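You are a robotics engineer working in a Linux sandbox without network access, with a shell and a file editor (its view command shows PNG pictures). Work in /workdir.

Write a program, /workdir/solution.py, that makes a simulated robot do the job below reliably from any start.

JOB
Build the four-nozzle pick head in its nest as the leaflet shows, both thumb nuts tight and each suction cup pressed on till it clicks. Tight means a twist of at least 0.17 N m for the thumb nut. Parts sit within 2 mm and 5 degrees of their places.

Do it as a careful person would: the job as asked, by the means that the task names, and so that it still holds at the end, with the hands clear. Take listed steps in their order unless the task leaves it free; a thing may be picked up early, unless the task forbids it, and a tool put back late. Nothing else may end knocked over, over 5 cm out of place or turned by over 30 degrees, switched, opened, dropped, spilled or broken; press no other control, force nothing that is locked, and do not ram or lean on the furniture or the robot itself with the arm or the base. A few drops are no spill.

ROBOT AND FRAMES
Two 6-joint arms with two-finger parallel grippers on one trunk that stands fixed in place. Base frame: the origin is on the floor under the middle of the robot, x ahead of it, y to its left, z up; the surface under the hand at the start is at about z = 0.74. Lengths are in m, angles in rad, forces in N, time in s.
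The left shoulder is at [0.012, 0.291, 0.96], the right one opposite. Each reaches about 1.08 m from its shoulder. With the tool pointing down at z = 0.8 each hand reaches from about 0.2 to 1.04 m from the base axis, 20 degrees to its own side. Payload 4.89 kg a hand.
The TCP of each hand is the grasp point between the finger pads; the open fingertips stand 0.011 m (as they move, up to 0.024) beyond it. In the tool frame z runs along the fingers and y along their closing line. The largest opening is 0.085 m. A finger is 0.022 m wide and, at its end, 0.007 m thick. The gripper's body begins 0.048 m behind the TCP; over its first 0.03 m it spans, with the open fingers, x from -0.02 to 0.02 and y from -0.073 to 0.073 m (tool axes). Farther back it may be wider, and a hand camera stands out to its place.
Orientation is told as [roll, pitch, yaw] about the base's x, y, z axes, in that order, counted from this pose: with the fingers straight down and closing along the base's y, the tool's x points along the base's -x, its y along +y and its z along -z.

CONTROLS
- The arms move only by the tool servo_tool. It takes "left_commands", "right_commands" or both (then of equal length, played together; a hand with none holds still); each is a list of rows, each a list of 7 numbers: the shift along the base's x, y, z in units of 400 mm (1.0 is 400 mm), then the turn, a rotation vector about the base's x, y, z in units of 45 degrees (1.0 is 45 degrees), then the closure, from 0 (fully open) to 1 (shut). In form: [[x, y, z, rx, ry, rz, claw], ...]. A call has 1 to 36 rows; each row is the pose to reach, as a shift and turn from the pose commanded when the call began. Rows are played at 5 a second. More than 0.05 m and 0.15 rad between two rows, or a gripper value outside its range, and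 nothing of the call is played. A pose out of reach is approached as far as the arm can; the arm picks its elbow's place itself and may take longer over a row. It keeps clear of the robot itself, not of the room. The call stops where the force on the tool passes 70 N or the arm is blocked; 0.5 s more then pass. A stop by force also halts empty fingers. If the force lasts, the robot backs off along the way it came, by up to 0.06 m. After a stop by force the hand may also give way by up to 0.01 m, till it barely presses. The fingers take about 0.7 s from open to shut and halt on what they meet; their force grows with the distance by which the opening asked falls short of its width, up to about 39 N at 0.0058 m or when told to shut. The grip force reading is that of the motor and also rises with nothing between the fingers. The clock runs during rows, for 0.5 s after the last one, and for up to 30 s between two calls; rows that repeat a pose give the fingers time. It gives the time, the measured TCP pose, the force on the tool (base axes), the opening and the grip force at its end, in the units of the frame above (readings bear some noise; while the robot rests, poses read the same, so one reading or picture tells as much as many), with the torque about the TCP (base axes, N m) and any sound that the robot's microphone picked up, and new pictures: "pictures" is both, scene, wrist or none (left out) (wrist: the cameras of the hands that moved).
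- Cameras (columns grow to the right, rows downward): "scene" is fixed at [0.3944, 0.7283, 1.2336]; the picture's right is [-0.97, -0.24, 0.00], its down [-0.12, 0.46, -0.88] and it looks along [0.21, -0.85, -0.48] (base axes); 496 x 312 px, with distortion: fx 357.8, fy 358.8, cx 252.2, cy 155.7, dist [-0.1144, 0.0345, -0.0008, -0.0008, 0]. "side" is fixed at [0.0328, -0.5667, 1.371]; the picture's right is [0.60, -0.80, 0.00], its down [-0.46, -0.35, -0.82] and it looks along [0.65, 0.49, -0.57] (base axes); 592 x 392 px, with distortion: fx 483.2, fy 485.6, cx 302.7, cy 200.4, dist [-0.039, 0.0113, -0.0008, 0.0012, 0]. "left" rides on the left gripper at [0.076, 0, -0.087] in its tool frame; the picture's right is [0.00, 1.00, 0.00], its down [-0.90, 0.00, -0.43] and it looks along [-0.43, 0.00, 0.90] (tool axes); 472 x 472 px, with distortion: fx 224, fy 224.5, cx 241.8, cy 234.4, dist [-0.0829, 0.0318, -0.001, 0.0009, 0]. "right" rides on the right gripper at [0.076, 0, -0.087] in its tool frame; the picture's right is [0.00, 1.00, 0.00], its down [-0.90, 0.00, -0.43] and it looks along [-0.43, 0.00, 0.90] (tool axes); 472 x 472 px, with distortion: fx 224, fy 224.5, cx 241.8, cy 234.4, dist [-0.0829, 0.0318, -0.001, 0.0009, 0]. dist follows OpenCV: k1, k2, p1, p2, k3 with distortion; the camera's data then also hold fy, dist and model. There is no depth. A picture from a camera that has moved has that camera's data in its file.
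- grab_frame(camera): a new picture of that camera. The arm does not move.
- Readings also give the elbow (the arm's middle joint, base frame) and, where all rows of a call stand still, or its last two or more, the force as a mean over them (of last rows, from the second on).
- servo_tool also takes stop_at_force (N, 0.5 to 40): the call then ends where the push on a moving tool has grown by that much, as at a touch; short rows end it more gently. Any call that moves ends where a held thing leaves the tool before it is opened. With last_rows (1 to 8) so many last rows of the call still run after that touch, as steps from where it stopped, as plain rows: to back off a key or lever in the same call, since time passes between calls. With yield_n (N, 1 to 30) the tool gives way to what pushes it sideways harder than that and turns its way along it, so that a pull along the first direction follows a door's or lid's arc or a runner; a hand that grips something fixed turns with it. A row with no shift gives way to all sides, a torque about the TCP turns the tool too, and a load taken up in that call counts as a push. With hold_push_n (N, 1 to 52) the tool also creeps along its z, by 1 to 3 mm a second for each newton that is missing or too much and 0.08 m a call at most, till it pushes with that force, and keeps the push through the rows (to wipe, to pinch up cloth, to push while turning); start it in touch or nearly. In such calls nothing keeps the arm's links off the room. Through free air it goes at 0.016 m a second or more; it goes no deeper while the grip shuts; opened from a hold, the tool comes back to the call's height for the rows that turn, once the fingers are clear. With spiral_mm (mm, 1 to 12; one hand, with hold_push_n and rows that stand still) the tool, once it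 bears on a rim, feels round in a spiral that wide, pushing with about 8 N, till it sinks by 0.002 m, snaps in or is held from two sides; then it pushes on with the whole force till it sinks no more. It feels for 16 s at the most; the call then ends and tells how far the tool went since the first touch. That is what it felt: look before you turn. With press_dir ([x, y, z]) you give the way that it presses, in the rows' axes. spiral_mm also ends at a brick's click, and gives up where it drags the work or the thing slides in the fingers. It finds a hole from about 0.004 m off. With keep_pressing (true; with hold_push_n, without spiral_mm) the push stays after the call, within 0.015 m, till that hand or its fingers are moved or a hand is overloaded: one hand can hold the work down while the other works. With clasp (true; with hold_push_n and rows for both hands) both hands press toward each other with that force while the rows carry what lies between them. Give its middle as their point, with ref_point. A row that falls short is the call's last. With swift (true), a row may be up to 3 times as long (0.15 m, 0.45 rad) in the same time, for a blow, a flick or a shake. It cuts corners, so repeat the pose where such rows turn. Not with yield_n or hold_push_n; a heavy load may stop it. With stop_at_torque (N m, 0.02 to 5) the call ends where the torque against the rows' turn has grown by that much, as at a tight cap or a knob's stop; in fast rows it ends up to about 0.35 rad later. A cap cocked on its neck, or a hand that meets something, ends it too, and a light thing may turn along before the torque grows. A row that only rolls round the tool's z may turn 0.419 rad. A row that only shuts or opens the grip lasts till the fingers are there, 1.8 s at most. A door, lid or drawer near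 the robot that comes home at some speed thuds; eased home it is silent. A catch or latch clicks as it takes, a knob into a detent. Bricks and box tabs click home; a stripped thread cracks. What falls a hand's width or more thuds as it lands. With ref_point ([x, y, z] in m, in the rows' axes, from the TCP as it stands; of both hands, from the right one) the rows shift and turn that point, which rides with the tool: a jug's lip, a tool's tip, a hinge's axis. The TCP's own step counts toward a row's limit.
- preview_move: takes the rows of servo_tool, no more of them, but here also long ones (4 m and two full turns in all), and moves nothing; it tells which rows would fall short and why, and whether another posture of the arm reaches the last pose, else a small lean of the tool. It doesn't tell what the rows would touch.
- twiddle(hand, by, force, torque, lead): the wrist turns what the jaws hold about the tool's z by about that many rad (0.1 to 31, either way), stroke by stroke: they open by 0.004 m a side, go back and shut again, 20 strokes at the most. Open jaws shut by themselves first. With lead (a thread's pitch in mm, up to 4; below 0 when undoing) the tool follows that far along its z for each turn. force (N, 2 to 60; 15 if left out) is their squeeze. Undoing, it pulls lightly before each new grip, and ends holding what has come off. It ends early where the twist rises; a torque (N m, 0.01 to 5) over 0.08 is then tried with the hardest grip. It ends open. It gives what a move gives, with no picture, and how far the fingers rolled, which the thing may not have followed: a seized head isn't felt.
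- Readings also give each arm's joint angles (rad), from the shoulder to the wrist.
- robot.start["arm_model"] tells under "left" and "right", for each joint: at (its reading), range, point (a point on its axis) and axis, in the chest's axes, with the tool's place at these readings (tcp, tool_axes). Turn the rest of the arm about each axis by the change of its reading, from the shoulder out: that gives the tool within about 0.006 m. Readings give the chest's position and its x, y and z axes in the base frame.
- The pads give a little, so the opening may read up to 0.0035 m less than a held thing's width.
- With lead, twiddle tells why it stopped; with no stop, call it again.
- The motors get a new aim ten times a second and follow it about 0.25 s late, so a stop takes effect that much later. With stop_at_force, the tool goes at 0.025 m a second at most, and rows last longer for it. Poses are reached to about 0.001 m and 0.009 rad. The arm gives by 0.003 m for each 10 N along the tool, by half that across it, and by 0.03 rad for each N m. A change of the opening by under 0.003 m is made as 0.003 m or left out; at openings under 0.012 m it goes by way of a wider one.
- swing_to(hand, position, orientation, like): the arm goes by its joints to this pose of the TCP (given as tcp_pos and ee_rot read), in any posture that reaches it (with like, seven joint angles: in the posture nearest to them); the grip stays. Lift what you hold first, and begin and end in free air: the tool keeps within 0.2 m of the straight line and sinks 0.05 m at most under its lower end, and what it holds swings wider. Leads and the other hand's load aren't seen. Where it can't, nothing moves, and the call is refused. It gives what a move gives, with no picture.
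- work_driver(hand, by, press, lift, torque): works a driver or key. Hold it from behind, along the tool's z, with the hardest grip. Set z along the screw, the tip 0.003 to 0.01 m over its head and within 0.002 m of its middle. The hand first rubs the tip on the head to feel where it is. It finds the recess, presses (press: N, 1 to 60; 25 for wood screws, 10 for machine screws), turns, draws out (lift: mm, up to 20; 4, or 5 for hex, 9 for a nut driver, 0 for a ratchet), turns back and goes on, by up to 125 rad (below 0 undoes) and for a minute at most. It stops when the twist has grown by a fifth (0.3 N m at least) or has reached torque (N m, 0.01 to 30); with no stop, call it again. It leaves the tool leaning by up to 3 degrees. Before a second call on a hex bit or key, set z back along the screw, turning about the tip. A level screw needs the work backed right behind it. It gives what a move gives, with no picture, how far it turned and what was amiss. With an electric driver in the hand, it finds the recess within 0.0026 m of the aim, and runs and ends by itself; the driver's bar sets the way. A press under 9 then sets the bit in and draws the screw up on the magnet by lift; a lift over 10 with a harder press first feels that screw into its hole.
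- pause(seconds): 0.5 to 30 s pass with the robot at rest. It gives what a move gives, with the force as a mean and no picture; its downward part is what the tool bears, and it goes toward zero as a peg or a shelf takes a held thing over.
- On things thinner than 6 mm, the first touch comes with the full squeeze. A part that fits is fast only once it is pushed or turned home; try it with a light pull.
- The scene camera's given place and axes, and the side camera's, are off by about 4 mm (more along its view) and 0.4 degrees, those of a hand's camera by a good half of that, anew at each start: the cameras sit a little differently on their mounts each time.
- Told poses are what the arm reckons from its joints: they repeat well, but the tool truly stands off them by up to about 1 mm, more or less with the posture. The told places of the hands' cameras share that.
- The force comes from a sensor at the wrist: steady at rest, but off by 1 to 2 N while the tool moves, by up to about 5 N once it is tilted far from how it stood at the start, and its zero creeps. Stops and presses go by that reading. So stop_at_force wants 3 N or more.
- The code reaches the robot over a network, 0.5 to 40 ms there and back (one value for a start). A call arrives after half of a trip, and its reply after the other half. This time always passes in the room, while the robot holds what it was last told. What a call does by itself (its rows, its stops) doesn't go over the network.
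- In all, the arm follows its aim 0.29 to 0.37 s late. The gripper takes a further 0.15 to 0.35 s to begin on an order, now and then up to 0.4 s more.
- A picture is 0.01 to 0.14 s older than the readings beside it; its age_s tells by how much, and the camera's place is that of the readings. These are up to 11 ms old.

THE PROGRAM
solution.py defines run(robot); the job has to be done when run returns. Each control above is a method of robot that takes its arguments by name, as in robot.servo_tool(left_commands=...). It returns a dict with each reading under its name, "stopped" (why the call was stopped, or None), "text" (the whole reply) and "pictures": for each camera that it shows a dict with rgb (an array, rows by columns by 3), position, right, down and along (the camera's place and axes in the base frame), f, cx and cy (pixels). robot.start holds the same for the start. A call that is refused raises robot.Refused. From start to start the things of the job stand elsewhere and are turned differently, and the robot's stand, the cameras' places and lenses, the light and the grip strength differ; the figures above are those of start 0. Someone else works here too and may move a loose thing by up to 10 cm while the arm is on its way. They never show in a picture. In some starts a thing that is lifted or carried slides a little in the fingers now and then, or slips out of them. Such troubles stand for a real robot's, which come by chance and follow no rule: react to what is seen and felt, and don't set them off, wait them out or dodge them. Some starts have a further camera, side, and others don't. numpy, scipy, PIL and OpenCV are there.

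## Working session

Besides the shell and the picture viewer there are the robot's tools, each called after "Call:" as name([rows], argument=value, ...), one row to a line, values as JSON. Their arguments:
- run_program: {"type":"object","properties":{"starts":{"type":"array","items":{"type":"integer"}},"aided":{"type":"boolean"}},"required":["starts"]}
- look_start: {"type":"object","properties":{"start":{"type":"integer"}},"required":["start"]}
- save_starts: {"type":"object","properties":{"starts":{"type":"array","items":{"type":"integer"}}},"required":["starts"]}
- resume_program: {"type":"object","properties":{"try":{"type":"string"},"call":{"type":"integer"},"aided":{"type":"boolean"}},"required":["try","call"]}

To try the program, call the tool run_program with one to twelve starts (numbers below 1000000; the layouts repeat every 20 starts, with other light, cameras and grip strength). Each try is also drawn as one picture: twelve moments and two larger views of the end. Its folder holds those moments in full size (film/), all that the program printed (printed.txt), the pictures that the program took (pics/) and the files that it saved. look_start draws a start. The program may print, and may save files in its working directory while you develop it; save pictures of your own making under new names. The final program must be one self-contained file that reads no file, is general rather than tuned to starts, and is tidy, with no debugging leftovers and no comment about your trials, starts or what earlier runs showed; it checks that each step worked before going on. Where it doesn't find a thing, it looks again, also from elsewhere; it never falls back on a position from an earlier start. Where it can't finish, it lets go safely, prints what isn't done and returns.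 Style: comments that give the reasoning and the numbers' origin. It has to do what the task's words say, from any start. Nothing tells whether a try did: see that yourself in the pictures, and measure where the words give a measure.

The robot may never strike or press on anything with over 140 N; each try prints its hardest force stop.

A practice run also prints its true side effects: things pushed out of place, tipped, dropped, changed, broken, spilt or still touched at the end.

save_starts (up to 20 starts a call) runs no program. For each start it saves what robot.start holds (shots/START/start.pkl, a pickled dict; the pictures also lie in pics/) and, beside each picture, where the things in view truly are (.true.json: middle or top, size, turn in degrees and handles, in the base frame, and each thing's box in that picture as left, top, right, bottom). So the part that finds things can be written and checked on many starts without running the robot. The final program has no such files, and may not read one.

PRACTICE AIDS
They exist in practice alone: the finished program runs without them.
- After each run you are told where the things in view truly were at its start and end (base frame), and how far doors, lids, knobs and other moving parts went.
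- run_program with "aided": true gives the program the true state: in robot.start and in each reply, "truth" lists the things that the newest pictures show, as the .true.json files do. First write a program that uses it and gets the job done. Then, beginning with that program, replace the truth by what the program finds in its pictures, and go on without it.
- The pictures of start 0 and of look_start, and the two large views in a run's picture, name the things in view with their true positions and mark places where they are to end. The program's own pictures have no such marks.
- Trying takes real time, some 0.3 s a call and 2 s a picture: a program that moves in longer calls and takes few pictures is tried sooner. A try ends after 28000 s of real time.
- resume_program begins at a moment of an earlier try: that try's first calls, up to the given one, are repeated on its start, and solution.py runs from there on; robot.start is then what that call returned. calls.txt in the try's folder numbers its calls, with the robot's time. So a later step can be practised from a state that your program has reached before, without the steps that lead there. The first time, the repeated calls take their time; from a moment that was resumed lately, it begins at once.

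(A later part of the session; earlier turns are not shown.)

```bash
cd /workdir && cat src/50_find.py
```

```text
# ---------------------------------------------------------------- finding things

CELL = 0.002


class Mosaic:
    """The colours at a height over the bench, or over the solids on it, blended from the views; those
    from straight above count most."""

    def __init__(self, views, height, low, high, sharp=12, solids=np.zeros((0, 7))):
        x, y = np.meshgrid(np.arange(low[0], high[0], CELL), np.arange(low[1], high[1], CELL), indexing="ij")
        self.points = np.stack([x, y, np.zeros_like(x)], -1)
        self.points[..., 2] = ground(solids, self.points) + height
        total, weight = np.zeros(x.shape + (3,), np.float32), np.zeros(x.shape, np.float32)
        for view in views:
            uv = view.project(self.points)
            share = sample(view.clear, uv) * unit(view.place - self.points)[..., 2] ** sharp
            total += share[..., None] * sample(view.logs, uv)
            weight += share
        self.seen = weight > 0.5 ** sharp
        self.logs = self.seen[..., None] * total / np.maximum(weight, 1e-9)[..., None]

    def best_match(self, image, shape, size, yaws):
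        """Where a shape, a function of its own x and y that gives weights, fits an image best:
        score, place and yaw."""
        x, y = np.meshgrid(*[np.arange(-size, size + 1e-4, CELL, np.float32)] * 2, indexing="ij")
        image, best = image.astype(np.float32), (-np.inf, None, 0.0)
        for yaw in yaws:
            kernel = shape(x * np.cos(yaw) + y * np.sin(yaw), y * np.cos(yaw) - x * np.sin(yaw))
            scores = cv2.filter2D(image, -1, kernel.astype(np.float32), borderType=cv2.BORDER_CONSTANT)
            if scores.max() > best[0]:
                best = (scores.max(), self.points[np.unravel_index(scores.argmax(), scores.shape)], yaw)
        return best[0], np.append(best[1][:2], BENCH), best[2]


def framed(half_length, half_width, frame=0.008):
    """Weights for a rectangle that stands out from a frame round it; a perfect match scores 1."""
    def shape(x, y):
        out = np.maximum(np.abs(x) - half_length, np.abs(y) - half_width)
        inside, border, ring = out < 0, (out < 0) & (out > -frame), (out > 0) & (out < frame)
        return 0.5 * inside / inside.sum() + 0.5 * border / border.sum() - ring / ring.sum()
    return shape


def shades(logs):
    """Soft masks for the colours of the job. In these logs the racks read (0.2, 0.2, -0.2), the bar
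    (-0.4, -0.35, 0.45) and the nest (-1, 0.15, -0.1); shadows change the light but not the colour."""
    light, red, blue = np.moveaxis(logs, -1, 0)
    dark = ramp(-light, 0.3, 0.8) * ramp(red - blue, -0.15, 0.0) * ramp(-red, -0.55, -0.35) * ramp(blue, -0.4, -0.22)
    return {DARK: dark, RUBBER: dark,
            STEEL: ramp(red - blue, -0.25, -0.1) * ramp(-red, -0.55, -0.35) * ramp(blue, -0.45, -0.3),
            PALE: ramp(red - blue, 0.1, 0.26) * ramp(light, -0.6, -0.3) * ramp(blue, -0.5, -0.35),
            BLUE: ramp(blue - red, 0.15, 0.55),
            RED: ramp(red, 0.45, 0.9) * ramp(red + blue, 0.2, 0.5),
            BRASS: ramp(-blue, 0.17, 0.3) * ramp(-red - 0.55 * blue, -0.14, -0.06) * ramp(red, 0.02, 0.08)}


# Half length, half width and height of the face that a flat thing shows from above.
FLAT_LOOKS = {"nest": (0.112, 0.032, 0.010), "rack": (0.084, 0.050, 0.014), "shaft rack": (0.084, 0.050, 0.018),
              "block": (0.087, 0.017, 0.022), "bar": (0.086, 0.013, 0.008)}


def find_flat(kind, views, low, high, known, allowed=None, rise=0.0):
    """The best place for a flat thing within an area, apart from the known things of its colour."""
    tint, (half_length, half_width, height) = TINT[kind], FLAT_LOOKS[kind]
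    mosaic = Mosaic(views, height + rise, low, high)
    taken = distance_to(solids_near([t for t in known if TINT[t.kind] == tint], mosaic.points[0, 0], 2.0),
                        mosaic.points * [1, 1, 0]) < 0.002
    if allowed:
        taken |= ~allowed(mosaic.points)
    score, place, yaw = mosaic.best_match(shades(mosaic.logs)[tint] * ~taken, framed(half_length, half_width),
                                          0.124, np.radians(np.arange(-180, 0, 3)))
    thing = Thing(kind, place, turn(UP * yaw))
    thing.score = score
    return thing


def ground(solids, points, pegs=False):
    """The height of what a part would rest on at these places; only a long one rests on pegs and studs."""
    height = np.full(points.shape[:-1], BENCH)
    for solid in solids[(solids[:, 3] + solids[:, 5] > 0.005) | pegs]:
        height = np.where(distance_to(solid[None], points * [1, 1, 0]) < 0, np.maximum(height, solid[6]), height)
    return height


def on_fixture(thing, fixtures):
    return distance_to(solids_near(fixtures, thing.middle, 0.05), thing.middle * [1, 1, 0]) < 0.01


def resting(kind, middle, level, axis=UP):
    """A round part with its axis along `axis`, its middle over a place and its lowest point on a level."""
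    return Thing(kind, middle, along_axis(axis)).over(np.append(middle[:2], level))


def fallen_axes(kind):
    """The ways a part can lie: cups slope from lip to body, and a nut may lean on an edge."""
    rings = np.vstack(ROUND[kind][2])
    slope = (rings[-1, 1] - rings[0, 1]) / (rings[-1, 0] - rings[0, 0]) * ("cup" in kind)
    if kind == "nut":
        return [unit(heading(a) + UP * rise) for a in np.arange(10) * np.pi / 5 for rise in (0.2, 0.7, 1.8)] + [-UP]
    if kind == "shaft":
        return []                           # see laid_shaft
    if kind in ("bush", "sleeve"):
        return [heading(a) for a in np.arange(10) * np.pi / 10]
    return [unit(heading(a) + UP * slope) for a in np.arange(20) * np.pi / 10] + [-UP]


def dropped(thing, along, solids):
    """A long part where it lies, at the slope along its length that brings its weight lowest. A shaft's
    weight is over its collar, so on even ground it lies level."""
    weight = thing.world(UP * (COLLAR + 0.002)) if thing.round else thing.middle
    points, slopes = np.vstack(thing.hulls()) - weight, np.linspace(-0.5, 0.5, 41)
    needs = ground(solids, weight + points, not thing.round) - points[:, 2] - slopes[:, None] * (points @ along)
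    best = needs.max(1).argmin()
    rotation = turn(cross(along, UP) * np.arctan(slopes[best]))
    landed = np.append(weight[:2], needs[best].max())
    return Thing(thing.kind, landed + rotation @ (thing.pos - weight), rotation @ thing.axes)


def laid_shaft(middle, course, solids):
    return dropped(resting("shaft", middle, BENCH, heading(course)), heading(course), solids)


def ways_of(thing):
    """Upright parts can only slide; one that has fallen may rest on an edge, so it is free."""
    if not thing.round:
        return FLAT
    if abs(thing.axis[2]) > 0.999:
        return SLIDE
    return np.vstack([SLIDE, RISE, np.hstack([np.zeros((2, 3)), 0.2 * thing.axes.T[:2]])])


def best_views(views, point, count=6):
    """The nearest views of a point, passing over those from a direction already taken."""
    chosen = []
    for view in sorted((v for v in views if v.sees(point)), key=lambda v: np.linalg.norm(v.place - point)):
        if all(unit(view.place - point) @ unit(v.place - point) < 0.985 for v in chosen):
            chosen.append(view)
    return chosen[:count]


def scan(thing, views, solids, radius):
    """Slides a part over the ground round its place, to where its outline has the most contrast."""
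    steps = np.arange(-radius, radius + 1e-4, 0.0015)
    shifts = np.stack([*np.meshgrid(steps, steps), np.zeros((len(steps),) * 2)], -1).reshape(-1, 3)
    if thing.kind != "shaft" or thing.upright:
        shifts[:, 2] = ground(solids, thing.foothold() + shifts) - thing.foothold()[2]
    total, count = np.zeros(len(shifts)), 1
    for view in views:
        points, normals, tints = visible_outline(thing, view, solids)
        uv = view.project(points) + (view.project(thing.middle + shifts) - view.project(thing.middle))[:, None]
        probe = normals * max(1.2, 0.001 * view.scale(thing.middle))
        fall = contrast(sample(view.logs, uv - probe) - sample(view.logs, uv + probe), tints)
        total, count = total + np.tanh(fall / 0.5).sum(1), count + len(points)
    thing.pos += shifts[total.argmax()]
    thing.score = total.max() / count
    return thing


def rate(thing, views, solids):
    """How well the pictures bear a thing out: the share of its outline that lies on an edge. A round
    part also has to stand out from what is round it there, and to have its colour."""
    votes, colours = [np.zeros(0)], [np.zeros(1)]
    for view in views:
        points, normals, tints = visible_outline(thing, view, solids)
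        if len(points):
            miss, found = find_edges(view, points, normals, tints, 2)
            scale = view.scale(thing.middle)
            slack = 0.5 + 0.0003 * scale            # edge noise plus the arm's own error
            votes.append(found * np.exp(-0.5 * (miss / slack) ** 2))
            if thing.round:
                tint, uv = TINT[thing.kind], view.project(points)
                inner, outer = (sample(view.logs, uv + normals * by * scale) for by in (-0.002, 0.0025))
                votes[-1] *= np.where(tints.any(1), ramp(contrast(inner - outer, tints), 0.05, 0.27), 1)
                colours.append(shades(inner)[tint][(tints == tint).all(1) | (tint == STEEL)])
            if thing.kind == "shaft" and thing.lying:
                # Any straight edge would do for one of its sides, so both have to show.
                votes[-1] *= 1 - np.sum((votes[-1] @ normals / (votes[-1].sum() + 1e-6)) ** 2)
    votes = np.concatenate(votes)
    return votes.sum() / max(len(votes), 20) * (ramp(np.concatenate(colours).mean(), 0.15, 0.5) if thing.round else 1)


def slide_along(thing, views, solids):
    """Few edges tell a flat thing's place lengthwise, so a fit can come to rest short of it, or one
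    hole off."""
    trials = [refine(thing.copy(by * thing.axes[:, 0]), views, solids, FLAT) for by in np.arange(-7, 8) * 0.004]
    best = max(trials, key=lambda trial: rate(trial, views, solids))
    thing.pos, thing.axes = best.pos, best.axes


def judge(thing, views, solids):
    """Rates a round part that was fitted freely, and so may have sunk into what it should rest on."""
    corners = np.vstack(thing.hulls())
    sunk = max(-distance_to(solids, corners).min(), BENCH - corners[:, 2].min())
    thing.score = rate(thing, views, solids) * ramp(-sunk, -0.0045, -0.003)
    return thing


def identify(kinds, place, views, fixtures, radius=0.009, first=None):
    """The best guess at which of these kinds rests near a place, and how. Most stand upright."""
    views, solids = best_views(views, place), solids_near(fixtures, place, 0.1)
    best = Thing(kinds[0], place)
    for fallen in (False, True):
        guesses = [scan(resting(kind, place, ground(solids, place), axis), views[:4 if fallen else 6], solids, radius)
                   for kind in kinds for axis in (fallen_axes(kind) if fallen else [UP])]
        blank = all(t.score < 0.04 for t in guesses)
        if fallen and "nut" not in kinds:
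            # A nut's top is wide enough for another part to land on, which then hides it.
            nut = np.array([[*place[:2], 0, 0, 0, 2 * radius, ground(solids, place) + HEIGHT["nut"]]])
            guesses += [scan(resting(kind, place, nut[0, 6]), views[:4], nut, radius) for kind in kinds]
        if first and fallen != first.upright:
            guesses.append(first)
        for thing in sorted(guesses, key=lambda t: -t.score)[:4]:
            if thing.score > 0.05:
                ways = ways_of(thing)
                refine(thing, views, solids, ways, (4, 3, 2, 2, 1.5) if fallen else (3, 2, 1.5))
                if ways is not SLIDE and not thing.lying:
                    thing = resting(thing.kind, thing.middle, ground(solids, thing.middle), UP * np.sign(thing.axis[2]))
                    refine(thing, views, solids, SLIDE)
                best = max(best, judge(thing, views, solids), key=lambda t: t.score)
        if best.score > SURE + 0.1 or blank:
            break
    return best


def light_on_wall(part, view, radius, heights):
    """The light along nine lines that run up the side which a round part turns to a camera."""
    front, around = unit(part.local(view.place) * [1, 1, 0]), np.linspace(-0.8, 0.8, 9)[:, None, None]
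    points = part.world(radius * (np.cos(around) * front + np.sin(around) * cross(UP, front)) + UP * heights[:, None])
    return view.sees(points).all() * sample(view.logs[..., 0], view.project(points))


def spring_shows(shaft, views):
    """How plainly close views show the coils above a shaft's collar, from 0 to 1. They are 2.15 mm
    apart; single edges, which would also ripple at that pitch, do so more at a longer one."""
    heights = np.arange(0.0325, 0.0435, 0.0003)
    window = np.hanning(len(heights) + 2)[1:-1]
    window /= window.sum()
    light = np.vstack([light_on_wall(shaft, view, 0.0045, heights) for view in views] or [0 * heights])
    waves = window * (light - (light @ window)[:, None])
    fine, coarse = (2 * np.abs(waves @ np.exp(2j * np.pi * heights / pitch)).mean() for pitch in (0.00215, 0.0034))
    return ramp(fine - 0.35 * coarse, 0, 0.008)


def stands_out(shaft, heights, aside, views):
    """How plainly a shaft's axis at these heights differs from what lies on both sides of it, from 0 to 1."""
    line, total = shaft.world(heights[:, None] * UP), 0.0
    for view in views:
        side = aside * unit(cross(shaft.axis, view.place - shaft.middle))
        on, left, right = (sample(view.logs, view.project(line + k * side)) * [0.7, 1.5, 1.5] for k in (0, 1, -1))
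        total += np.tanh(np.sqrt(np.maximum(np.sum((on - left) * (on - right), 1), 0)) / 0.3).mean()
    return total / max(len(views), 1)


def juts_out(shaft, views):
    """How plainly something shows 3 to 10 mm beyond a shaft's foot, as its tip would if it lay the
    other way round its collar."""
    return stands_out(shaft, np.arange(-0.010, -0.0029, 0.001), 0.007, views)


def mark_shaft_rack(racks, views):
    """The racks look alike, and alike from both ends. The shafts, from collar to tip, tell which one
    is theirs and on which side its holes are."""
    def filled(rack, axes):
        shafts = [Thing("shaft", rack.pos + axes @ hole) for hole in RACK_HOLES]
        return sum(stands_out(t, np.arange(0.022, 0.056, 0.003), 0.011, best_views(views, t.pos)) for t in shafts)
    rack, axes = max(((rack, turn(UP * half) @ rack.axes) for rack in racks for half in (0, np.pi)),
                     key=lambda way: filled(*way))
    rack.kind, rack.axes = "shaft rack", axes


def identify_shaft(place, course, views, fixtures):
    """The best fit of a fallen shaft near a place and along a course, either way round. Its glints pull
    a free fit astray, so it is also fitted as the ground would hold it."""
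    views, solids = best_views(views, place), solids_near(fixtures, place, 0.1)
    spots = [place + turn(UP * course) @ [x, y, 0] for x in np.arange(-0.018, 0.019, 0.006) for y in (-0.006, 0, 0.006)]
    shafts = []
    for half in (0, np.pi):
        guesses = [scan(laid_shaft(spot, course + half, solids), views[:4], solids, 0.003) for spot in spots]
        for shaft in sorted(guesses, key=lambda t: -t.score)[:3]:
            for reaches in ((3, 3), (2, 1.5)):
                shaft = refine(laid_shaft(shaft.middle, shaft.course, solids), views, solids, FLAT, reaches)
            shafts += [shaft, refine(shaft.copy(), views, solids, ways_of(shaft), (3, 2, 1.5))]
    # The pictures give its slope to about 3 degrees; even ground gives it better.
    return max(shafts, key=lambda t: judge(t, views, solids).score + 0.06 * t.level
               + 0.25 * spring_shows(t, views) - 0.15 * juts_out(t, views))


def streaks(mosaic, free):
    """Place, course and strength of the grey streaks, as long as a shaft, that stand out on both sides."""
    grey = shades(mosaic.logs)[STEEL] * ramp(mosaic.logs[..., 0], -0.85, -0.55) * free
    x, y = np.meshgrid(*[np.arange(-0.046, 0.0461, CELL)] * 2, indexing="ij")
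    courses, scores = np.arange(20) * np.pi / 20, []
    for course in courses:
        sides = [ndimage.shift(mosaic.logs, heading(course + np.pi / 2) * by / CELL, order=1) for by in (0.008, -0.008)]
        ridge = np.min([contrast(mosaic.logs - side, steel_against(side)) for side in sides], 0)
        along, across = np.abs(x * np.cos(course) + y * np.sin(course)), np.abs(y * np.cos(course) - x * np.sin(course))
        line, beyond = (across < 0.002) & (along < 0.032), (across < 0.002) & (along > 0.036) & (along < 0.046)
        scores.append(cv2.filter2D(ramp(ridge, 0.05, 0.4) * grey, -1, line / line.sum() - 0.4 * beyond / beyond.sum()))
    best = np.max(scores, 0) + 1e-6 * mosaic.points[..., 0]         # no two alike
    peaks = (best == ndimage.maximum_filter(best, 9)) & (best > 0.35)
    rows = zip(mosaic.points[peaks], courses[np.argmax(scores, 0)[peaks]], best[peaks])
    return sorted(rows, key=lambda row: -row[2])[:14]


def blobs_of(tint, mosaic, free, fixtures):
    """The places where a colour makes a small blob, the plainest first."""
    image = shades(mosaic.logs)[tint]
    for thing in fixtures:
        # On a fixture of its own colour a part only shows as a darker spot.
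        on = distance_to(thing.solids(), mosaic.points * [1, 1, 0])
        if (thing.kind, tint) in (("nest", DARK), ("bar", BLUE)) and (on < -0.003).any():
            light = mosaic.logs[..., 0]
            image = np.where(on < 0.002, image * ramp(np.median(light[on < -0.003]) - light, 0.05, 0.4), image)
        elif thing.kind == "block" and tint not in (RED, BRASS, BLUE):
            image = image * (on > 0.001)
    # What a 30 mm square of the colour explains is no small part.
    image = ndimage.gaussian_filter(image * free, 2.2)
    blobs = image - np.maximum(ndimage.grey_opening(image, 15), 0.5 * ndimage.gaussian_filter(image, 7))
    peaks = (blobs == ndimage.maximum_filter(blobs, 7)) & (blobs > 0.06)
    return mosaic.points[peaks][np.argsort(-blobs[peaks])[:24]]


def busy_places(mosaic, free):
    """Places 18 mm apart on all that isn't plain, from the middle of the area outward."""
    detail = np.linalg.norm(mosaic.logs - ndimage.gaussian_filter(mosaic.logs, (3, 3, 0)), axis=-1) * free
    places = mosaic.points[4::9, 4::9][ndimage.uniform_filter(detail, 9)[4::9, 4::9] > 0.025]
    return places[np.argsort(np.linalg.norm(places - mosaic.points.mean((0, 1)), axis=1))[:400]]


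def find_parts(wanted, views, low, high, scene, sought=None):
    """Up to wanted[kind] loose parts of each kind in an area, and the runners-up. Colour blobs give the
    candidates, and their outlines in the pictures decide. The kind that is sought is also tried
    wherever else something shows, as a part can hide on its own colour."""
    known, fixtures = [t for t in scene.things if t.round], scene.fixtures()
    mosaic = Mosaic(views, 0.014, low, high, 6, solids_near([t for t in fixtures if t.fitted], np.zeros(3), 2.0))

    def beside(things):
        apart = distance_to(solids_near(things, mosaic.points[0, 0], 2.0), mosaic.points * [1, 1, 0]) > 0.001
        return apart & mosaic.seen & scene.open_bench(mosaic.points)

    trials, found = [], []
    for kinds in (["sleeve"], ["bush"], ["blue cup"], ["nut", "black cup"]):
        free = beside([t for t in known if t.kind != "nut" or "nut" in kinds])
        trials.append(([kind for kind in kinds if wanted[kind]], blobs_of(TINT[kinds[0]], mosaic, free, fixtures)))
    lines = streaks(mosaic, beside([t for t in known if t not in fixtures])) if wanted["shaft"] else ()
    for place, course, strength in lines:
        shaft = identify_shaft(place, course, views, fixtures)
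        # The fixtures' edges make streaks too; on the plain bench little else does.
        shaft.score *= (0.5 + 0.6 * strength) * (1.0 if on_fixture(shaft, fixtures) else 1.7)
        if shaft.score > (SURE if scene.is_refuted(shaft) else 0.27):
            found.append(shaft)
    if wanted.get(sought):
        trials.append(([sought], busy_places(mosaic, beside(known))))
    for kinds, places in trials:
        for place in places:
            sure = [t for t in found if t.score > SURE]
            short = any(sum(t.kind == kind for t in sure) < wanted[kind] for kind in kinds)
            if short and all(np.linalg.norm((t.middle - place)[:2]) > 0.012 for t in sure):
                thing = identify(kinds, place, views, fixtures)
                # From above, much else looks a little like a standing shaft.
                enough = SURE + 0.1 if scene.is_refuted(thing) else 0.48 if thing.kind == "shaft" else 0.3
                if thing.score > enough and all(np.linalg.norm(thing.middle - t.middle) > 0.012 for t in known + sure):
                    found.append(thing)
    parts, hunches = [], []
    for thing in sorted(found, key=lambda t: -t.score):
        if all(np.linalg.norm(thing.middle - t.middle) > 0.012 for t in parts):
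            (parts if sum(t.kind == thing.kind for t in parts) < wanted[thing.kind] else hunches).append(thing)
    return parts, hunches


def settle(kind, views, low, high, scene):
    """Finds a flat thing in an area: level on the bench or, as the block or the bar may have fallen,
    on top of something, askew or on its side."""
    best = Thing(kind, np.zeros(3))
    for rise in (0.0, 0.02, 0.06)[:3 if kind in WIDTH else 1]:
        guess = find_flat(kind, views, low, high, scene.things, scene.open_bench, rise)
        near, solids = best_views(views, guess.middle, 8), solids_near(scene.things, guess.middle, 0.15)
        trials = [(guess.copy(), FLAT, 0.0)]
        for roll in np.radians([0, 25, -25, 55, -55, 90, -90]) if kind in WIDTH else ():
            rolled = Thing(kind, guess.pos, guess.axes @ turn([roll, 0.0, 0.0])).over(guess.pos + UP * rise)
            trials += [(thing, FREE, 0.08) for thing in (dropped(rolled, guess.axes[:, 0], solids), rolled)]
        for thing, ways, handicap in trials:
            refine(thing, near, solids, ways, (8, 6, 4, 3, 2, 1.5))
            if rate(thing, near, solids) > 0.35:
                slide_along(thing, near, solids)
            thing.score = rate(thing, near, solids) - handicap
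            best = max(best, thing, key=lambda t: t.score)
            if best.score > 0.72:
                return best
    return best


def groove_on_top(bush, views):
    """Whether the end taken as a bush's top is the one with the groove, whose edges show as dark or
    bright lines 19 and 21 mm up."""
    heights = np.linspace(0, HEIGHT["bush"], 105)
    light = np.array([light_on_wall(bush, view, 0.008, heights).mean(0) for view in views])
    lines, groove = light - ndimage.gaussian_filter1d(light, 2), np.abs(heights - 0.020) < 0.002
    return lines[:, groove].std(1).sum() >= lines[:, groove[::-1]].std(1).sum()


def find_leaflet(views, nest, right, left):
    """The middle of a leaflet's lower edge and its yaw: 0.424 m of white with the bench before it,
    behind the nest and between two limits beside it. What the views don't reach counts neither way."""
    def shape(x, y):
        board, before = (np.abs(x) < 0.212) & (y > 0) & (y < 0.02), (np.abs(x) < 0.222) & (y > -0.01) & (y < 0.02)
        return board / board.sum() - (before & ~board) / (before & ~board).sum()
    mosaic = Mosaic(views, 0.003, nest.pos[:2] + [0.06, right], nest.pos[:2] + [0.36, left])
    white = (shades(mosaic.logs)[PALE] - 0.3) * mosaic.seen
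    _, place, yaw = mosaic.best_match(white, shape, 0.224, np.radians(np.arange(-110, -69, 2)))
    return Thing("leaflet", place, turn(UP * yaw))
```

```bash
cd /workdir && cat src/60_scene.py src/65_plan.py
```

```text
# ---------------------------------------------------------------- room for the hand

LEAFLET_LEAN = 0.57         # a leaflet leans back by this much for each metre of height
LEAFLET_HEIGHT = 0.29
WALL = 0.19                 # behind a leaflet's lower edge
MARGIN = 0.012              # over what the hand passes: more than a part slides in the fingers
FRONT, LEFT = 0.385, 0.515  # the bench ends just beyond these distances from the nest


@functools.lru_cache(None)
def hand_points(gap_mm, fine):
    """Points on the hand's surface in the tool frame, and how uncertain the outline is at each."""
    points, doubt = [], []
    for box in hand_boxes(gap_mm / 1000):
        fingertip = box[5] > 0
        spacing = (0.004 if fingertip else 0.009) * (1 if fine else 2)
        ticks = [np.linspace(a, b, int(np.ceil((b - a) / spacing)) + 1) for a, b in box.reshape(3, 2)]
        grid = np.stack(np.meshgrid(*ticks), -1).reshape(-1, 3)
        points.append(grid[((grid == box[::2]) | (grid == box[1::2])).any(1)])
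        doubt.append(np.full(len(points[-1]), 0.0 if fingertip else 0.003))
    return np.vstack(points), np.concatenate(doubt)


class Scene:
    """What is known to be on the bench."""

    def __init__(self):
        self.things, self.leaflets = [], []
        self.strange = np.zeros((0, 7))     # solids over whatever else the survey showed
        self.hunches = []                   # the next best guesses of the last search
        self.refuted = []                   # guesses that a close look or the fingers have disproved
        self.snags = []                     # arm and pose of the grips that the hand could not get to

    def all(self, *kinds):
        return [thing for thing in self.things if thing.kind in kinds]

    def loose(self, *kinds):
        return [thing for thing in self.all(*kinds) if not thing.fitted]

    def fixtures(self):
        """The things that a small part can rest on."""
        return [thing for thing in self.things if not thing.round or (thing.fitted and thing.kind == "bush")]

    def one(self, kind):
        return self.all(kind)[0]

    def refute(self, thing):
        self.things.remove(thing)
        self.refuted.append(thing)
        self.hunches = [t for t in self.hunches if not self.is_refuted(t)]

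    def is_refuted(self, thing):
        return any(t.lying == thing.lying and np.linalg.norm(t.middle - thing.middle) < 0.012 for t in self.refuted)

    def follow_hunch(self, kind):
        for hunch in [t for t in self.hunches if t.kind == kind][:1]:
            self.hunches.remove(hunch)
            self.things.append(hunch)

    def solids(self, point, radius, without=()):
        near = np.hypot(*(self.strange[:, :2] - point[:2]).T) < radius
        return np.vstack([solids_near([t for t in self.things if t not in without], point, radius), self.strange[near]])

    def from_leaflets(self, points):
        """How far points are beside, behind and above each leaflet's lower edge."""
        x, y, z = np.moveaxis([leaflet.local(points) for leaflet in self.leaflets], -1, 0)
        return np.abs(x) - 0.214, y, z

    def before_leaflets(self, points):
        """Distance from the leaflets and from the wall behind them."""
        side, y, z = self.from_leaflets(points)
        face = (LEAFLET_LEAN * z - y) / np.hypot(1, LEAFLET_LEAN)
        distance = np.where(np.minimum(face, side) > 0, np.hypot(face, side), np.maximum(face, side))
        return np.minimum(distance, WALL - y).min(0)

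    def open_bench(self, points):
        """Where a part can be: on the bench, less the leaflets and what they cover in a view, as their
        drawings have the parts' colours."""
        (side, y, _), way = self.from_leaflets(points), points - self.one("nest").pos
        return ((y < -0.004) | (side > 0.011 + 0.6 * y)).all(0) & (way[..., 0] > -FRONT) & (way[..., 1] < LEFT)

    def note_strangers(self, mosaic):
        """Covers what is neither bench nor a known thing with posts. Their height isn't seen, so it is
        taken as 30 mm and rises toward the middle of a large patch, up to 0.15 m."""
        known = distance_to(solids_near(self.things, mosaic.points[0, 0], 2.0), mosaic.points * [1, 1, 0]) < 0.016
        coloured = np.hypot(mosaic.logs[..., 1], mosaic.logs[..., 2]) > 0.15
        odd = coloured & ~known & (self.before_leaflets(mosaic.points) > 0.012)
        depth = ndimage.distance_transform_edt(ndimage.binary_opening(odd, iterations=2)) * CELL
        depth = ndimage.maximum_filter(depth, 7)[3::7, 3::7]
        places, tops = mosaic.points[3::7, 3::7][depth > 0], np.clip(depth[depth > 0], 0.03, 0.15)
        self.strange = np.column_stack([places[:, :2], np.tile([0, 0, 0, 0.009], (len(tops), 1)), BENCH + tops])

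    def avoid(self, place):
        """Marks a place where something unseen was felt."""
        self.strange = np.vstack([self.strange, [place[0], place[1], 0, 0, 0, 0.015, BENCH + 0.03]])

    def room(self, arm, pose, gap, solids):
        """The hand's clearance at a pose from what stands up beside it; below zero if it is out of
        reach, or within 1 mm of what lies under the fingertips."""
        if not (arm.reaches(*pose) and arm.reaches(pose[0] + UP * 0.05, pose[1])):
            return -1.0
        for snagged, pos, axes in self.snags:       # within 10 mm and 22 degrees it would fail again
            if snagged is arm and np.linalg.norm(pose[0] - pos) < 0.01 and np.sum(pose[1] * axes) > 2.85:
                return -1.0
        local, doubt = hand_points(round(gap * 1000), True)
        points = pose[0] + local @ pose[1].T
        _, _, elbow, first_joint, wrist, _ = arm.posture(*pose)
        joints = np.array([first_joint, wrist, (first_joint + wrist) / 2, 0.75 * first_joint + 0.25 * elbow])
        # The wrist's housings reach 60 mm from their axes.
        points, doubt = np.vstack([points, joints]), np.append(doubt, [0.075] * len(joints))
        lows = points[:, 2] - doubt
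        near = lows < solids[:, 6].max(initial=0) + 0.012
        under = solids[:, 6] < lows.min() + 0.001
        below, beside = (np.min(distance_to(solids[which], points[near]) - doubt[near], initial=1)
                         for which in (under, ~under))
        if min(below, lows.min() - BENCH) < 0.001:
            return -0.001
        return min(beside, np.min(self.before_leaflets(points) - doubt) - 0.003, 0.012)

    def lift_needed(self, points, solids, margin):
        """How far points have to rise to pass over everything by a margin."""
        side, y, z = self.from_leaflets(points)
        leaflet = np.minimum((y + margin) / LEAFLET_LEAN, LEAFLET_HEIGHT)
        lift = np.max(leaflet - z, where=side < margin, initial=max(margin - z.min(), 0))
        points = points[points[:, 2] < solids[:, 6].max(initial=0) + margin]
        for top in np.unique(solids[:, 6]):
            over = distance_to(solids[solids[:, 6] == top], points * [1, 1, 0]) < margin
            lift = np.max(top + margin - points[:, 2], where=over, initial=lift)
        return lift

    def route(self, arm, end, load=None, margin=MARGIN):
        """Poses from the hand's aim to `end`: straight up, across as low as what stands between allows,
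        so that a part which slips doesn't fall far, and straight down. `load` is the held thing with
        its pose in the tool frame."""
        local = hand_points(round(arm.gap * 1000), False)[0]
        if load:
            local = np.vstack([local, load.corners()])
        line = [arm.aim] + arm.line(arm.aim, end, speed=0.3)
        heights = []
        for pos, axes in line:
            solids = self.solids(pos, 0.13)
            heights.append(pos[2] + self.lift_needed(pos + local @ axes.T, solids, margin))
        # Neighbouring poses share their need, as the arm lags and rounds its corners.
        heights = ndimage.maximum_filter1d(heights, 5, mode="nearest")
        for _ in range(12):
            heights = np.maximum(heights, ndimage.maximum_filter1d(heights, 3, mode="nearest") - 0.012)
        across = [(np.append(pos[:2], z), axes) for (pos, axes), z in zip(line, heights)]
        poses = []
        if across[0][0][2] > arm.aim[0][2] + 0.002:
            poses += arm.line(arm.aim, across[0], speed=0.6) + across[:1]
        poses += across[3:-1:3] + across[-1:]
        if across[-1][0][2] > end[0][2] + 0.0002:
            poses += across[-1:] * 2 + arm.line(across[-1], end, speed=0.5)
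        return poses


# ---------------------------------------------------------------- choosing a grip

# In mm: the height on a part that the pads have to cover, the height that they have to stay above
# while it is fitted, its width there, and how far it goes from meeting its counterpart to its seat.
GRIPS = {kind: np.array(row) / 1000 for kind, row in {
    "block": (22, 9, 34, 6), "bush": (22, 17.5, 16, 14), "shaft": (53, 45, 8, 22), "sleeve": (26, 18, 14, 50),
    "bar": (6, 1.5, 26, 22), "nut": (11, 4, 24.5, 8), "black cup": (20, 6, 20, 9.5), "blue cup": (20, 6, 16, 9.5),
}.items()}
YAWS = np.arange(-12, 12) * np.pi / 12
PAD = 0.011                 # half a finger's width
# How high over a part's foot the fingertips may have to stay: over the bench, a peg or the pocket's
# rim; beside the block also over a rack or the whole nest.
LIFTS = (0.0015, 0.0045, 0.0072, 0.0115, 0.0175, 0.0195)
MAX_TILT = np.radians(57)   # beyond this the hand's body comes down on the bench


class Move:
    """One pick and place. The arm takes `thing` with the tool at `grip`, holds it as `load` (its pose
    in the tool frame), and leaves it as `target` with the tool turned to `axes`, leaning by `tilt`."""

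    def __init__(self, arm, thing, grip, load, width, opening, tilt):
        self.arm, self.thing, self.grip, self.load = arm, thing, grip, load
        self.width, self.opening, self.tilt = width, opening, tilt
        self.target = self.axes = None
        self.put_downs = 0

    release = property(lambda self: (self.target.pos - self.axes @ self.load.pos, self.axes))


def way_out(axes):
    """The steepest way up for open fingers that doesn't brush what is between them."""
    return unit(UP - axes[:, 1] * axes[2, 1])


def flat_holds(thing):
    """The ways to take the block or the bar, reckoned as if it lay level across; see holds."""
    cover, above, width, _ = GRIPS[thing.kind]
    slope = -np.arcsin(thing.axes[2, 0])
    lengthwise = turn(UP * thing.yaw) @ turn([0.0, slope, 0.0])
    axes = lengthwise @ turn([thing.on_side * np.copysign(np.pi / 2, thing.axes[2, 1]), 0.0, 0.0])
    part = Thing(thing.kind, thing.middle - axes[:, 2] * HEIGHT[thing.kind] / 2, axes)
    high, deepest = cover - HEIGHT[thing.kind] / 2, cover - above
    if thing.on_side:
        high, deepest, width = width / 2 - 0.004, 0.005, HEIGHT[thing.kind]
    # A grip off the middle lets the block's weight turn it in the fingers; the bar is light.
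    shifts = (0, 0.012, -0.012) if thing.kind == "block" else (0, 0.026, -0.026, 0.05, -0.05, 0.075, -0.075)
    return [(part, thing.yaw + half, sign * slope, part.middle + lengthwise @ [x, 0, high], deepest, width)
            for x in shifts for half, sign in ((0, 1), (np.pi, -1))]


def holds(thing, lay):
    """The ways to take a round part with a level closing line, as rows: the part (a sleeve either way
    round), the tool's yaw, the turn about the closing line that stands it up or lays it down, the
    point that the pads cover, how far the fingertips may pass that point, and the width."""
    cover, above, width, _ = GRIPS[thing.kind]
    rows = []
    for part in (thing, thing.flipped())[:1 + (thing.kind == "sleeve" and thing.lying)]:
        lean = np.arccos(np.clip(part.axis[2], -1, 1))
        # A part on its head is taken by what is then its upper end.
        points = [(part.world(UP * (cover if lean < 2.0 or thing.kind == "shaft" else 0.0045)), width)]
        if lay and thing.kind == "shaft":
            points += [(part.world(UP * COLLAR), 0.015), (part.world(UP * 0.008), width)]
        rows += [(part, yaw + half, sign * (lean - lay * np.pi / 2), point, cover - above, across)
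                 for point, across in points for yaw in ([part.course] if part.lying else YAWS)
                 for half, sign in ((0, 1), (np.pi, -1)) if sign > 0 or not part.upright]
    if lay and abs(thing.axis[2]) < 0.25:
        # End to end, for a part that lies in a pocket or against something.
        rows += [(thing, yaw, 0.0, thing.middle + UP * 0.003 + aside * heading(yaw), 0.009, HEIGHT[thing.kind])
                 for yaw in thing.course + np.array([0.5, -0.5]) * np.pi for aside in (0, 0.006, -0.006)]
    return rows


def pad_place(limits, deepest):
    """Where the middle of the fingertips should be, along the tool's x and z, from the point to be
    covered, and how far that point then is from the pad's edges. Each limit is a tilt of the tool
    and how far below the point the pads may reach at that tilt."""
    x = np.linspace(-0.008, 0.008, 33)
    z = np.min([(below - x * np.sin(-tilt) - PAD * abs(np.sin(tilt))) / np.cos(tilt) for tilt, below in limits], 0)
    z = np.minimum(z, deepest)
    inside = np.minimum(z, PAD - np.abs(x))
    best = np.argmax(np.minimum(inside, 0.005) + 0.1 * z - 0.05 * np.abs(x))
    return np.array([x[best], 0.0, z[best]]), inside[best]


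def placed(load, axes, target):
    """Where a load ends when it is left at a target with the tool turned to `axes`."""
    thing = Thing(load.kind, target.pos, axes @ load.axes, target.fitted)
    return thing if thing.upright else thing.over(target.pos)


def find_release(scene, move, yaw, targets, need):
    """Sets the move's target and last pose to the first that leaves the hand `need` of room. At the
    pick head the fingers close across the block if they can, as its parts stand close together."""
    load = move.load
    for target in targets:
        solids = scene.solids(target.pos, 0.3, [move.thing])
        across = sorted([target.yaw, target.yaw + np.pi], key=lambda y: abs(wrap(y - yaw)))
        others = sorted(YAWS[::2], key=lambda y: abs(wrap(y - yaw)))
        if load.round and not target.fitted:
            across = [yaw]
        for turned in across + others * (load.round and not (target.fitted and target.kind == "nut")):
            move.axes = tool_axes(turned, move.tilt)
            if move.thing.on_side:
                # It is rolled 13 degrees past its balance, so that it tips onto its foot when let go.
                roll = np.arctan(HEIGHT[load.kind] / WIDTH[load.kind]) + 0.23
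                move.axes = turn(unit(swing_onto(move.axes @ load.axis, UP)) * roll) @ move.axes
            move.target = placed(load, move.axes, target)
            if scene.room(move.arm, move.release, move.opening, solids) < need:
                continue
            # A round part is only laid down where, and so turned that, it can be stood up next.
            if move.target.upright or not load.round or plan_move(scene, [move.arm], move.target, [target], need=0.004):
                return True
    return False


def plan_move(scene, arms, thing, targets, lay=False, need=0.0012):
    """The plainest move of a thing to one of the targets that leaves `need` of room round the
    fingers, or None. It ends upright, or lying with `lay`. The first arm is preferred."""
    above, goal, level = GRIPS[thing.kind][1], targets[0], thing.foothold()[2]
    options = []
    for part, yaw, over, point, deepest, width in holds(thing, lay) if thing.round else flat_holds(thing):
        left_at = placed(Thing(part.kind, part.pos, tool_axes(yaw, over).T @ part.axes), tool_axes(yaw), goal)
        below = left_at.world(part.local(point))[2] - goal.pos[2] - (above if goal.fitted else 0.0015)
        off_middle = np.hypot(*part.local(point)[:2])
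        for tilt in over / 2 + np.radians([0, 8, -8, 16, -16, 26, -26, 45, -45]):
            # A nut has to be held square for the wrist to screw it on.
            askew = off_middle > 0.06 or (goal.kind == "nut" and abs(tilt) + abs(over) > 0.01)
            if max(abs(tilt), abs(tilt - over)) > MAX_TILT or (goal.fitted and askew):
                continue
            for lift in LIFTS[:3 if thing.round else None]:
                tip, inside = pad_place([(tilt, point[2] - level - lift), (tilt - over, below)], deepest)
                if inside > 0.0022:
                    turned = abs(wrap(yaw - goal.yaw, np.pi)) if goal.fitted else abs(wrap(yaw))
                    # Best is a deep grip at the middle, with the lean shared between taking and leaving.
                    cost = (3 * abs(tilt - over / 2) + 30 * lift - 400 * min(inside, 0.004)
                            + 0.2 * turned + 20 * off_middle)
                    options += [(cost + 0.4 * k + 0.05 * abs(wrap(yaw - np.arctan2(*-arm.aim_axes[1::-1, 0]))),
                                 arm, part, yaw, tilt, over, point, tip, width) for k, arm in enumerate(arms)]
    solids, tried, dead_ends = scene.solids(thing.middle, 0.3, [thing]), set(), set()
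    for _, arm, part, yaw, tilt, over, point, tip, width in sorted(options, key=lambda option: option[0]):
        axes = tool_axes(yaw, tilt)
        pos = point + axes @ (tip - UP * tip_reach(width))
        load = Thing(part.kind, (part.pos - pos) @ axes, axes.T @ part.axes)
        held = (arm.side, *np.round(load.pos, 4), round(tilt - over, 2))
        if held in dead_ends or (held, yaw) in tried:
            continue
        tried.add((held, yaw))
        if not thing.round:
            pos, axes = carried((pos, axes), part, thing)
        for opening in (width + 0.010, width + 0.006):
            if scene.room(arm, (pos, axes), opening, solids) >= need:
                move = Move(arm, thing, (pos, axes), load, width, opening, tilt - over)
                if find_release(scene, move, yaw, targets, min(need, 0.002)):
                    return move
                dead_ends.add(held)
                break
    return None


def carried(pose, old, new):
    """A tool pose that keeps its place on a thing as that goes from `old` to `new`."""
    return new.world(old.local(pose[0])), new.axes @ old.axes.T @ pose[1]


def plan_shove(scene, arms, thing):
    """For a thing that no grip has room at: an arm, and the first and last pose for its shut fingers
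    to push the thing to where it lies more freely. Other small parts may be pushed along."""
    every = scene.solids(thing.middle, 0.4, [thing])
    fixed = scene.solids(thing.middle, 0.4, [thing] + [t for t in scene.loose(*ROUND) if not t.racked])
    body, options = thing.corners() + UP * 0.0025, []
    slack = 0.011 if thing.kind == "block" else 0.004       # the block's air fittings jut out by 7 mm
    for course in YAWS + (thing.course if thing.round else thing.yaw):
        for length in (0.02, 0.045, 0.09):
            path = body + heading(course) * np.linspace(0.005, length, 8)[:, None, None]
            if distance_to(fixed, path).min() > -0.0005 and scene.before_leaflets(path).min() > 0.03:
                room = np.minimum(distance_to(every, path[-1]), 0.025).mean()
                options.append((room - 0.05 * length, course, length))
    for _, course, length in sorted(options, reverse=True):
        way, across = heading(course), heading(course + np.pi / 2)
        for aside, arm, yaw in itertools.product((0, 0.006, -0.006), arms, course + np.arange(4) * np.pi / 2):
            track = body[np.abs((body - thing.middle) @ across - aside) < PAD] - thing.middle
            behind = np.min(track @ way) - PAD - slack
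            start = thing.middle + across * aside + way * behind + UP * (tip_reach(0) - 0.002)
            poses = [(start + way * k * (length + slack), tool_axes(yaw)) for k in (0, 0.5, 1)]
            if all(scene.room(arm, pose, 0.0, solids) > 0.0005 for pose, solids in zip(poses, (every, fixed, fixed))):
                return arm, poses[0], poses[-1]
    return None


def free_places(scene, arms, thing):
    """A few roomy places for a part on the open bench before the nest, which both arms reach."""
    nest = scene.one("nest").pos
    xs, ys = np.arange(0.40, nest[0] + 0.1, 0.015), nest[1] + np.arange(-0.25, 0.25, 0.015)
    grid = np.stack(np.meshgrid(xs, ys, [BENCH]), -1).reshape(-1, 3)
    solids = scene.solids(nest, 1.0, [thing])
    places = []
    for axes in [np.eye(3)] if thing.round else [turn(UP * yaw) for yaw in (0, -np.pi / 2, -np.pi / 4, np.pi / 4)]:
        body = Thing(thing.kind, np.zeros(3), axes).corners()[::5] * [1.08, 1, 0]
        clear = np.minimum(distance_to(solids, grid[:, None] + body).min(1), scene.before_leaflets(grid) - 0.1)
        far = np.max([np.linalg.norm((grid - arm.base)[:, :2], axis=1) for arm in arms], 0)
        # Room counts up to 60 mm; beyond 0.72 m from a shoulder the hand can't take every slant.
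        merit = (np.minimum(clear, 0.06) - 0.06 * np.linalg.norm(grid - thing.middle, axis=1)
                 - np.maximum(far - 0.72, 0) / 4)
        for _ in range(4):
            best = merit.argmax()
            if clear[best] > 0.012:
                places.append((merit[best], Thing(thing.kind, grid[best], axes)))
            merit = np.where(np.linalg.norm(grid - grid[best], axis=1) < 0.05, -1, merit)
    return [place for _, place in sorted(places, key=lambda row: -row[0])]
```

```bash
cd /workdir && cat src/70_survey.py
```

```text
# ---------------------------------------------------------------- looking round

PARTS = {"bush": 4, "shaft": 4, "sleeve": 2, "nut": 2, "black cup": 2, "blue cup": 2}
FLAT_PARTS = ("shaft rack", "rack", "block", "bar")


class Watcher:
    """Moves the hands about and keeps the scene up to date from their cameras."""

    def __init__(self, robot):
        self.link = Link(robot)
        self.arms = [Arm(self.link, "left"), Arm(self.link, "right")]
        self.scene = Scene()
        self.area = None                    # the low and high corners of where the parts can be

    def arms_for(self, point):
        """Both arms, the nearer first; one that is out already saves parking it."""
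        return sorted(self.arms, key=lambda arm: np.linalg.norm(point - arm.base) + 0.1 * self.parked(arm))

    def parked(self, arm):
        return arm.aim[0][1] * arm.sign > 0.54 and arm.aim[0][0] < 0.4

    def park(self, arm):
        if not self.parked(arm):
            arm.play(self.scene.route(arm, (np.array([0.36, 0.56 * arm.sign, 0.98]), tool_axes(0.0))))

    def go(self, arm, pose, load=None, margin=MARGIN):
        """Takes a hand to a pose, with the other one out of its way."""
        self.park(self.arms[arm is self.arms[0]])
        stopped = arm.play(self.scene.route(arm, pose, load, margin))
        if stopped:
            raise Setback(f"the {arm.side} hand was stopped: {stopped}")

    def within_reach(self, arm, pose):
        """A pose for a picture, raised over what stands there and drawn toward the shoulder as needed."""
        pos, axes = pose
        while arm.posture(pos, axes)[0] < 0.02 and np.linalg.norm((pos - arm.base)[:2]) > 0.5:
            pos = pos + 0.01 * unit((arm.base - pos) * [1, 1, 0])
        if self.scene.leaflets:
            points = pos + hand_points(round(arm.gap * 1000), False)[0] @ axes.T
            pos = pos + UP * self.scene.lift_needed(points, self.scene.solids(pos, 0.13), 0.02)
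        return pos, axes

    def peer(self, arm, point, height, back, side=0.0, tilt=0.0):
        """A view of a point from `back` before it; `side` swings the camera round it from the shoulder's side."""
        yaw = np.arctan2(*(point - arm.base)[1::-1]) + side
        self.go(arm, self.within_reach(arm, camera_at(point + UP * height - back * heading(yaw), yaw, tilt)))
        return look(arm)

    def face_head(self, arm, point, side=0.0):
        """A slanting view across the pick head, from where its parts don't hide each other."""
        across = self.scene.one("nest").yaw + np.pi / 2 - np.arctan2(*(point - arm.base)[1::-1])
        return self.peer(arm, point, 0.12, 0.115, across + side, -0.25)

    def look_down(self, places):
        """A view from each hand, with its camera at these places."""
        move_both(self.arms, [self.within_reach(arm, camera_at(place, 0.0)) for arm, place in zip(self.arms, places)])
        return [look(arm) for arm in self.arms]

    def sweep(self, middle, height=1.02):
        """Sixteen views, two at a time, of the bench round the nest."""
        views, pairs = [], [(0.33, -0.11), (0.11, -0.33)]       # 0.44 m keeps the arms well apart
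        x, y = middle[0], np.clip(middle[1], -0.08, 0.08)
        for ahead in (0.10, -0.03, -0.16, -0.27):
            for pair in pairs:
                views += self.look_down([[x + ahead, y + aside, height] for aside in pair])
            pairs.reverse()
        return views

    def survey(self):
        """Finds the nest from high up and the rest from 0.28 m over the bench, and calibrates the
        cameras on the flat things."""
        scene = self.scene
        views = self.look_down([[0.60, 0.16, 1.12], [0.60, -0.16, 1.12]])
        x, y, _ = find_flat("nest", views, (0.4, -0.4), (0.9, 0.4), []).pos
        views += self.sweep((x, y))
        self.area = np.array([x - 0.38, -0.56]), np.array([x + 0.24, 0.52])
        nest = find_flat("nest", views, (x - 0.1, y - 0.25), (x + 0.1, y + 0.25), [])
        # The job's own leaflet stands behind the nest, and that of another kit farther to the right.
        scene.leaflets = [find_leaflet(views, nest, *limits) for limits in ((-0.4, 0.4), (-1.0, -0.42))]
        scene.things = [nest]
        for kind in ("rack", "rack", "block", "bar"):
            scene.things.append(find_flat(kind, views, *self.area, scene.things, scene.open_bench))
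        mark_shaft_rack(scene.all("rack"), views)
        nest.pos = nest.world([0, 0.002, 0])
        # Till the stock is taken, the hands keep clear of where the shafts may stand.
        scene.things += self.empty_holes()
        for arm in self.arms[::-1]:
            # Turning the hand about the nest tells a shift of the camera from one of the arm.
            outward = np.arctan2(*(nest.pos - arm.base)[1::-1])
            views += [self.peer(arm, nest.pos, 0.22, back, side, tilt) for back, side, tilt in
                      ((0.05, -1.7, 0.0), (0.12, -outward, -0.35), (0.0, -outward, 0.2), (0.05, 1.7, 0.0))]
        scene.things = scene.fixtures()
        calibrate(self.arms, scene.things, views, (6, 4, 3, 2))
        for thing in scene.things:
            slide_along(thing, best_views(views, thing.middle, 8), self.around(thing))
        calibrate(self.arms, scene.things, views, (3, 2, 1.5, 1.5))
        self.take_stock(views, *self.area)
        scene.note_strangers(Mosaic(views, 0.01, (x - 0.38, -0.7), (x + 0.3, 0.6)))

    def complete_stock(self):
        """Makes sure of every part before the block covers the nest, where a dark one may hide."""
        for attempt in (1, 2, 3):
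            while doubtful := [t for t in self.scene.loose(*PARTS) if t.in_doubt and t.score < SURE]:
                self.inspect(doubtful[0])
            lacking = [kind for kind in (*PARTS, *FLAT_PARTS) if self.missing(kind)]
            if not lacking or attempt == 3:
                return
            self.search_all(attempt, lacking[0])

    def missing(self, kind):
        return PARTS.get(kind, 1) - len(self.scene.all(kind))

    def take_stock(self, views, low, high, sought=None):
        """Brings the loose things of an area up to date: drops what the views don't bear out, and
        looks there for all that is missing, with more pains for the kind that is sought."""
        scene = self.scene
        for thing in scene.loose(*PARTS, *FLAT_PARTS):
            inside = np.all((low < thing.middle[:2]) & (thing.middle[:2] < high))
            if inside and self.confirm(thing, best_views(views, thing.middle)) < 0.45:
                scene.things.remove(thing)
        for kind in FLAT_PARTS:
            if self.missing(kind):
                thing = settle(kind, views, low - 0.06, high + 0.06, scene)
                if thing.score > 0.45:
                    scene.things.append(thing)
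        for shaft in self.empty_holes():
            if self.missing("shaft") and self.confirm(shaft, best_views(views, shaft.middle)) > 0.45:
                scene.things.append(shaft)
        wanted = {kind: self.missing(kind) for kind in PARTS}
        if any(wanted.values()):
            parts, scene.hunches = find_parts(wanted, views, low, high, scene, sought)
            scene.things += parts

    def empty_holes(self):
        """A shaft for each hole of the rack that none is known to stand in."""
        holes = [rack.world(hole) for rack in self.scene.all("shaft rack") for hole in RACK_HOLES]
        return [Thing("shaft", hole, racked=True) for hole in holes
                if all(np.linalg.norm(hole - t.pos) > 0.01 for t in self.scene.all("shaft"))]

    def around(self, thing):
        """The solids that may hide a thing."""
        others = [t for t in self.scene.things
                  if t.kind != thing.kind or np.linalg.norm(t.middle - thing.middle) > 0.006]
        return solids_near(others, thing.middle, 0.08 if thing.round else 0.15)

    def confirm(self, thing, views, reaches=(4, 3, 2, 1.5)):
        """Mends a thing's place from fresh views and rates it there."""
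        solids = self.around(thing)
        # A shaft's place follows better from its rack than from its own glinting outline.
        if not thing.racked:
            refine(thing, views, solids, FLAT if thing.lying or not thing.round else SLIDE, reaches)
        thing.score = rate(thing, views, solids)
        return thing.score

    def inspect(self, thing):
        """Takes a close look from two sides at a part that has fallen or is in doubt, and puts what
        it shows in the part's stead. One that stands only shows its shape in a slanting view."""
        scene, arm = self.scene, self.arms_for(thing.middle)[0]
        back, tilt = (0.035, 0.0) if thing.lying else (0.115, -0.25)
        views = [self.peer(arm, thing.middle, 0.15, back, side, tilt) for side in (-0.9, 0.9)]
        if thing.kind == "shaft" and thing.lying:
            found = identify_shaft(thing.middle, thing.course, views, scene.fixtures())
            found.score += 0.15 * spring_shows(found, views)
        else:
            found = identify([thing.kind], thing.middle, views, scene.fixtures(), first=thing)
        log('inspect', thing.kind, found.pos, found.axis, found.score)
        # Only the job's own parts are to be expected on its fixtures, where they also stand out less.
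        enough = 0.5 if found.kind == "shaft" else 0.33 if on_fixture(found, scene.fixtures()) else 0.55
        known = any(t is not thing and np.linalg.norm(t.middle - found.middle) < 0.012 for t in scene.all(thing.kind))
        if known or found.score < enough:
            scene.refute(thing)
            return scene.follow_hunch(thing.kind)
        if found.kind == "bush" and not groove_on_top(found, views):
            found = found.flipped()
        found.views = views
        scene.things[scene.things.index(thing)] = found

    def search(self, place, sought):
        """Looks again round a place; what is moved or falls stays within about 0.1 m."""
        arm = self.arms_for(place)[0]
        place = np.append(place[:2], BENCH)
        views = [self.peer(arm, place + 0.07 * heading(angle), 0.25, 0.03) for angle in np.radians([45, 135, 225, 315])]
        self.take_stock(views, place[:2] - 0.15, place[:2] + 0.15, sought)

    def search_all(self, attempt, sought):
        """Looks over the whole bench, from other places at each attempt and farther afield. The second
        attempt also allows that something was ruled out wrongly."""
        if attempt == 2:
            self.scene.refuted.clear()
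        for arm in self.arms:
            self.park(arm)
        views = self.sweep(self.scene.one("nest").pos[:2] + 0.04 * heading(2.1 * attempt)[:2], 1.02 + 0.02 * attempt)
        self.take_stock(views, self.area[0] - 0.03 * attempt, self.area[1] + 0.03 * attempt, sought)
```

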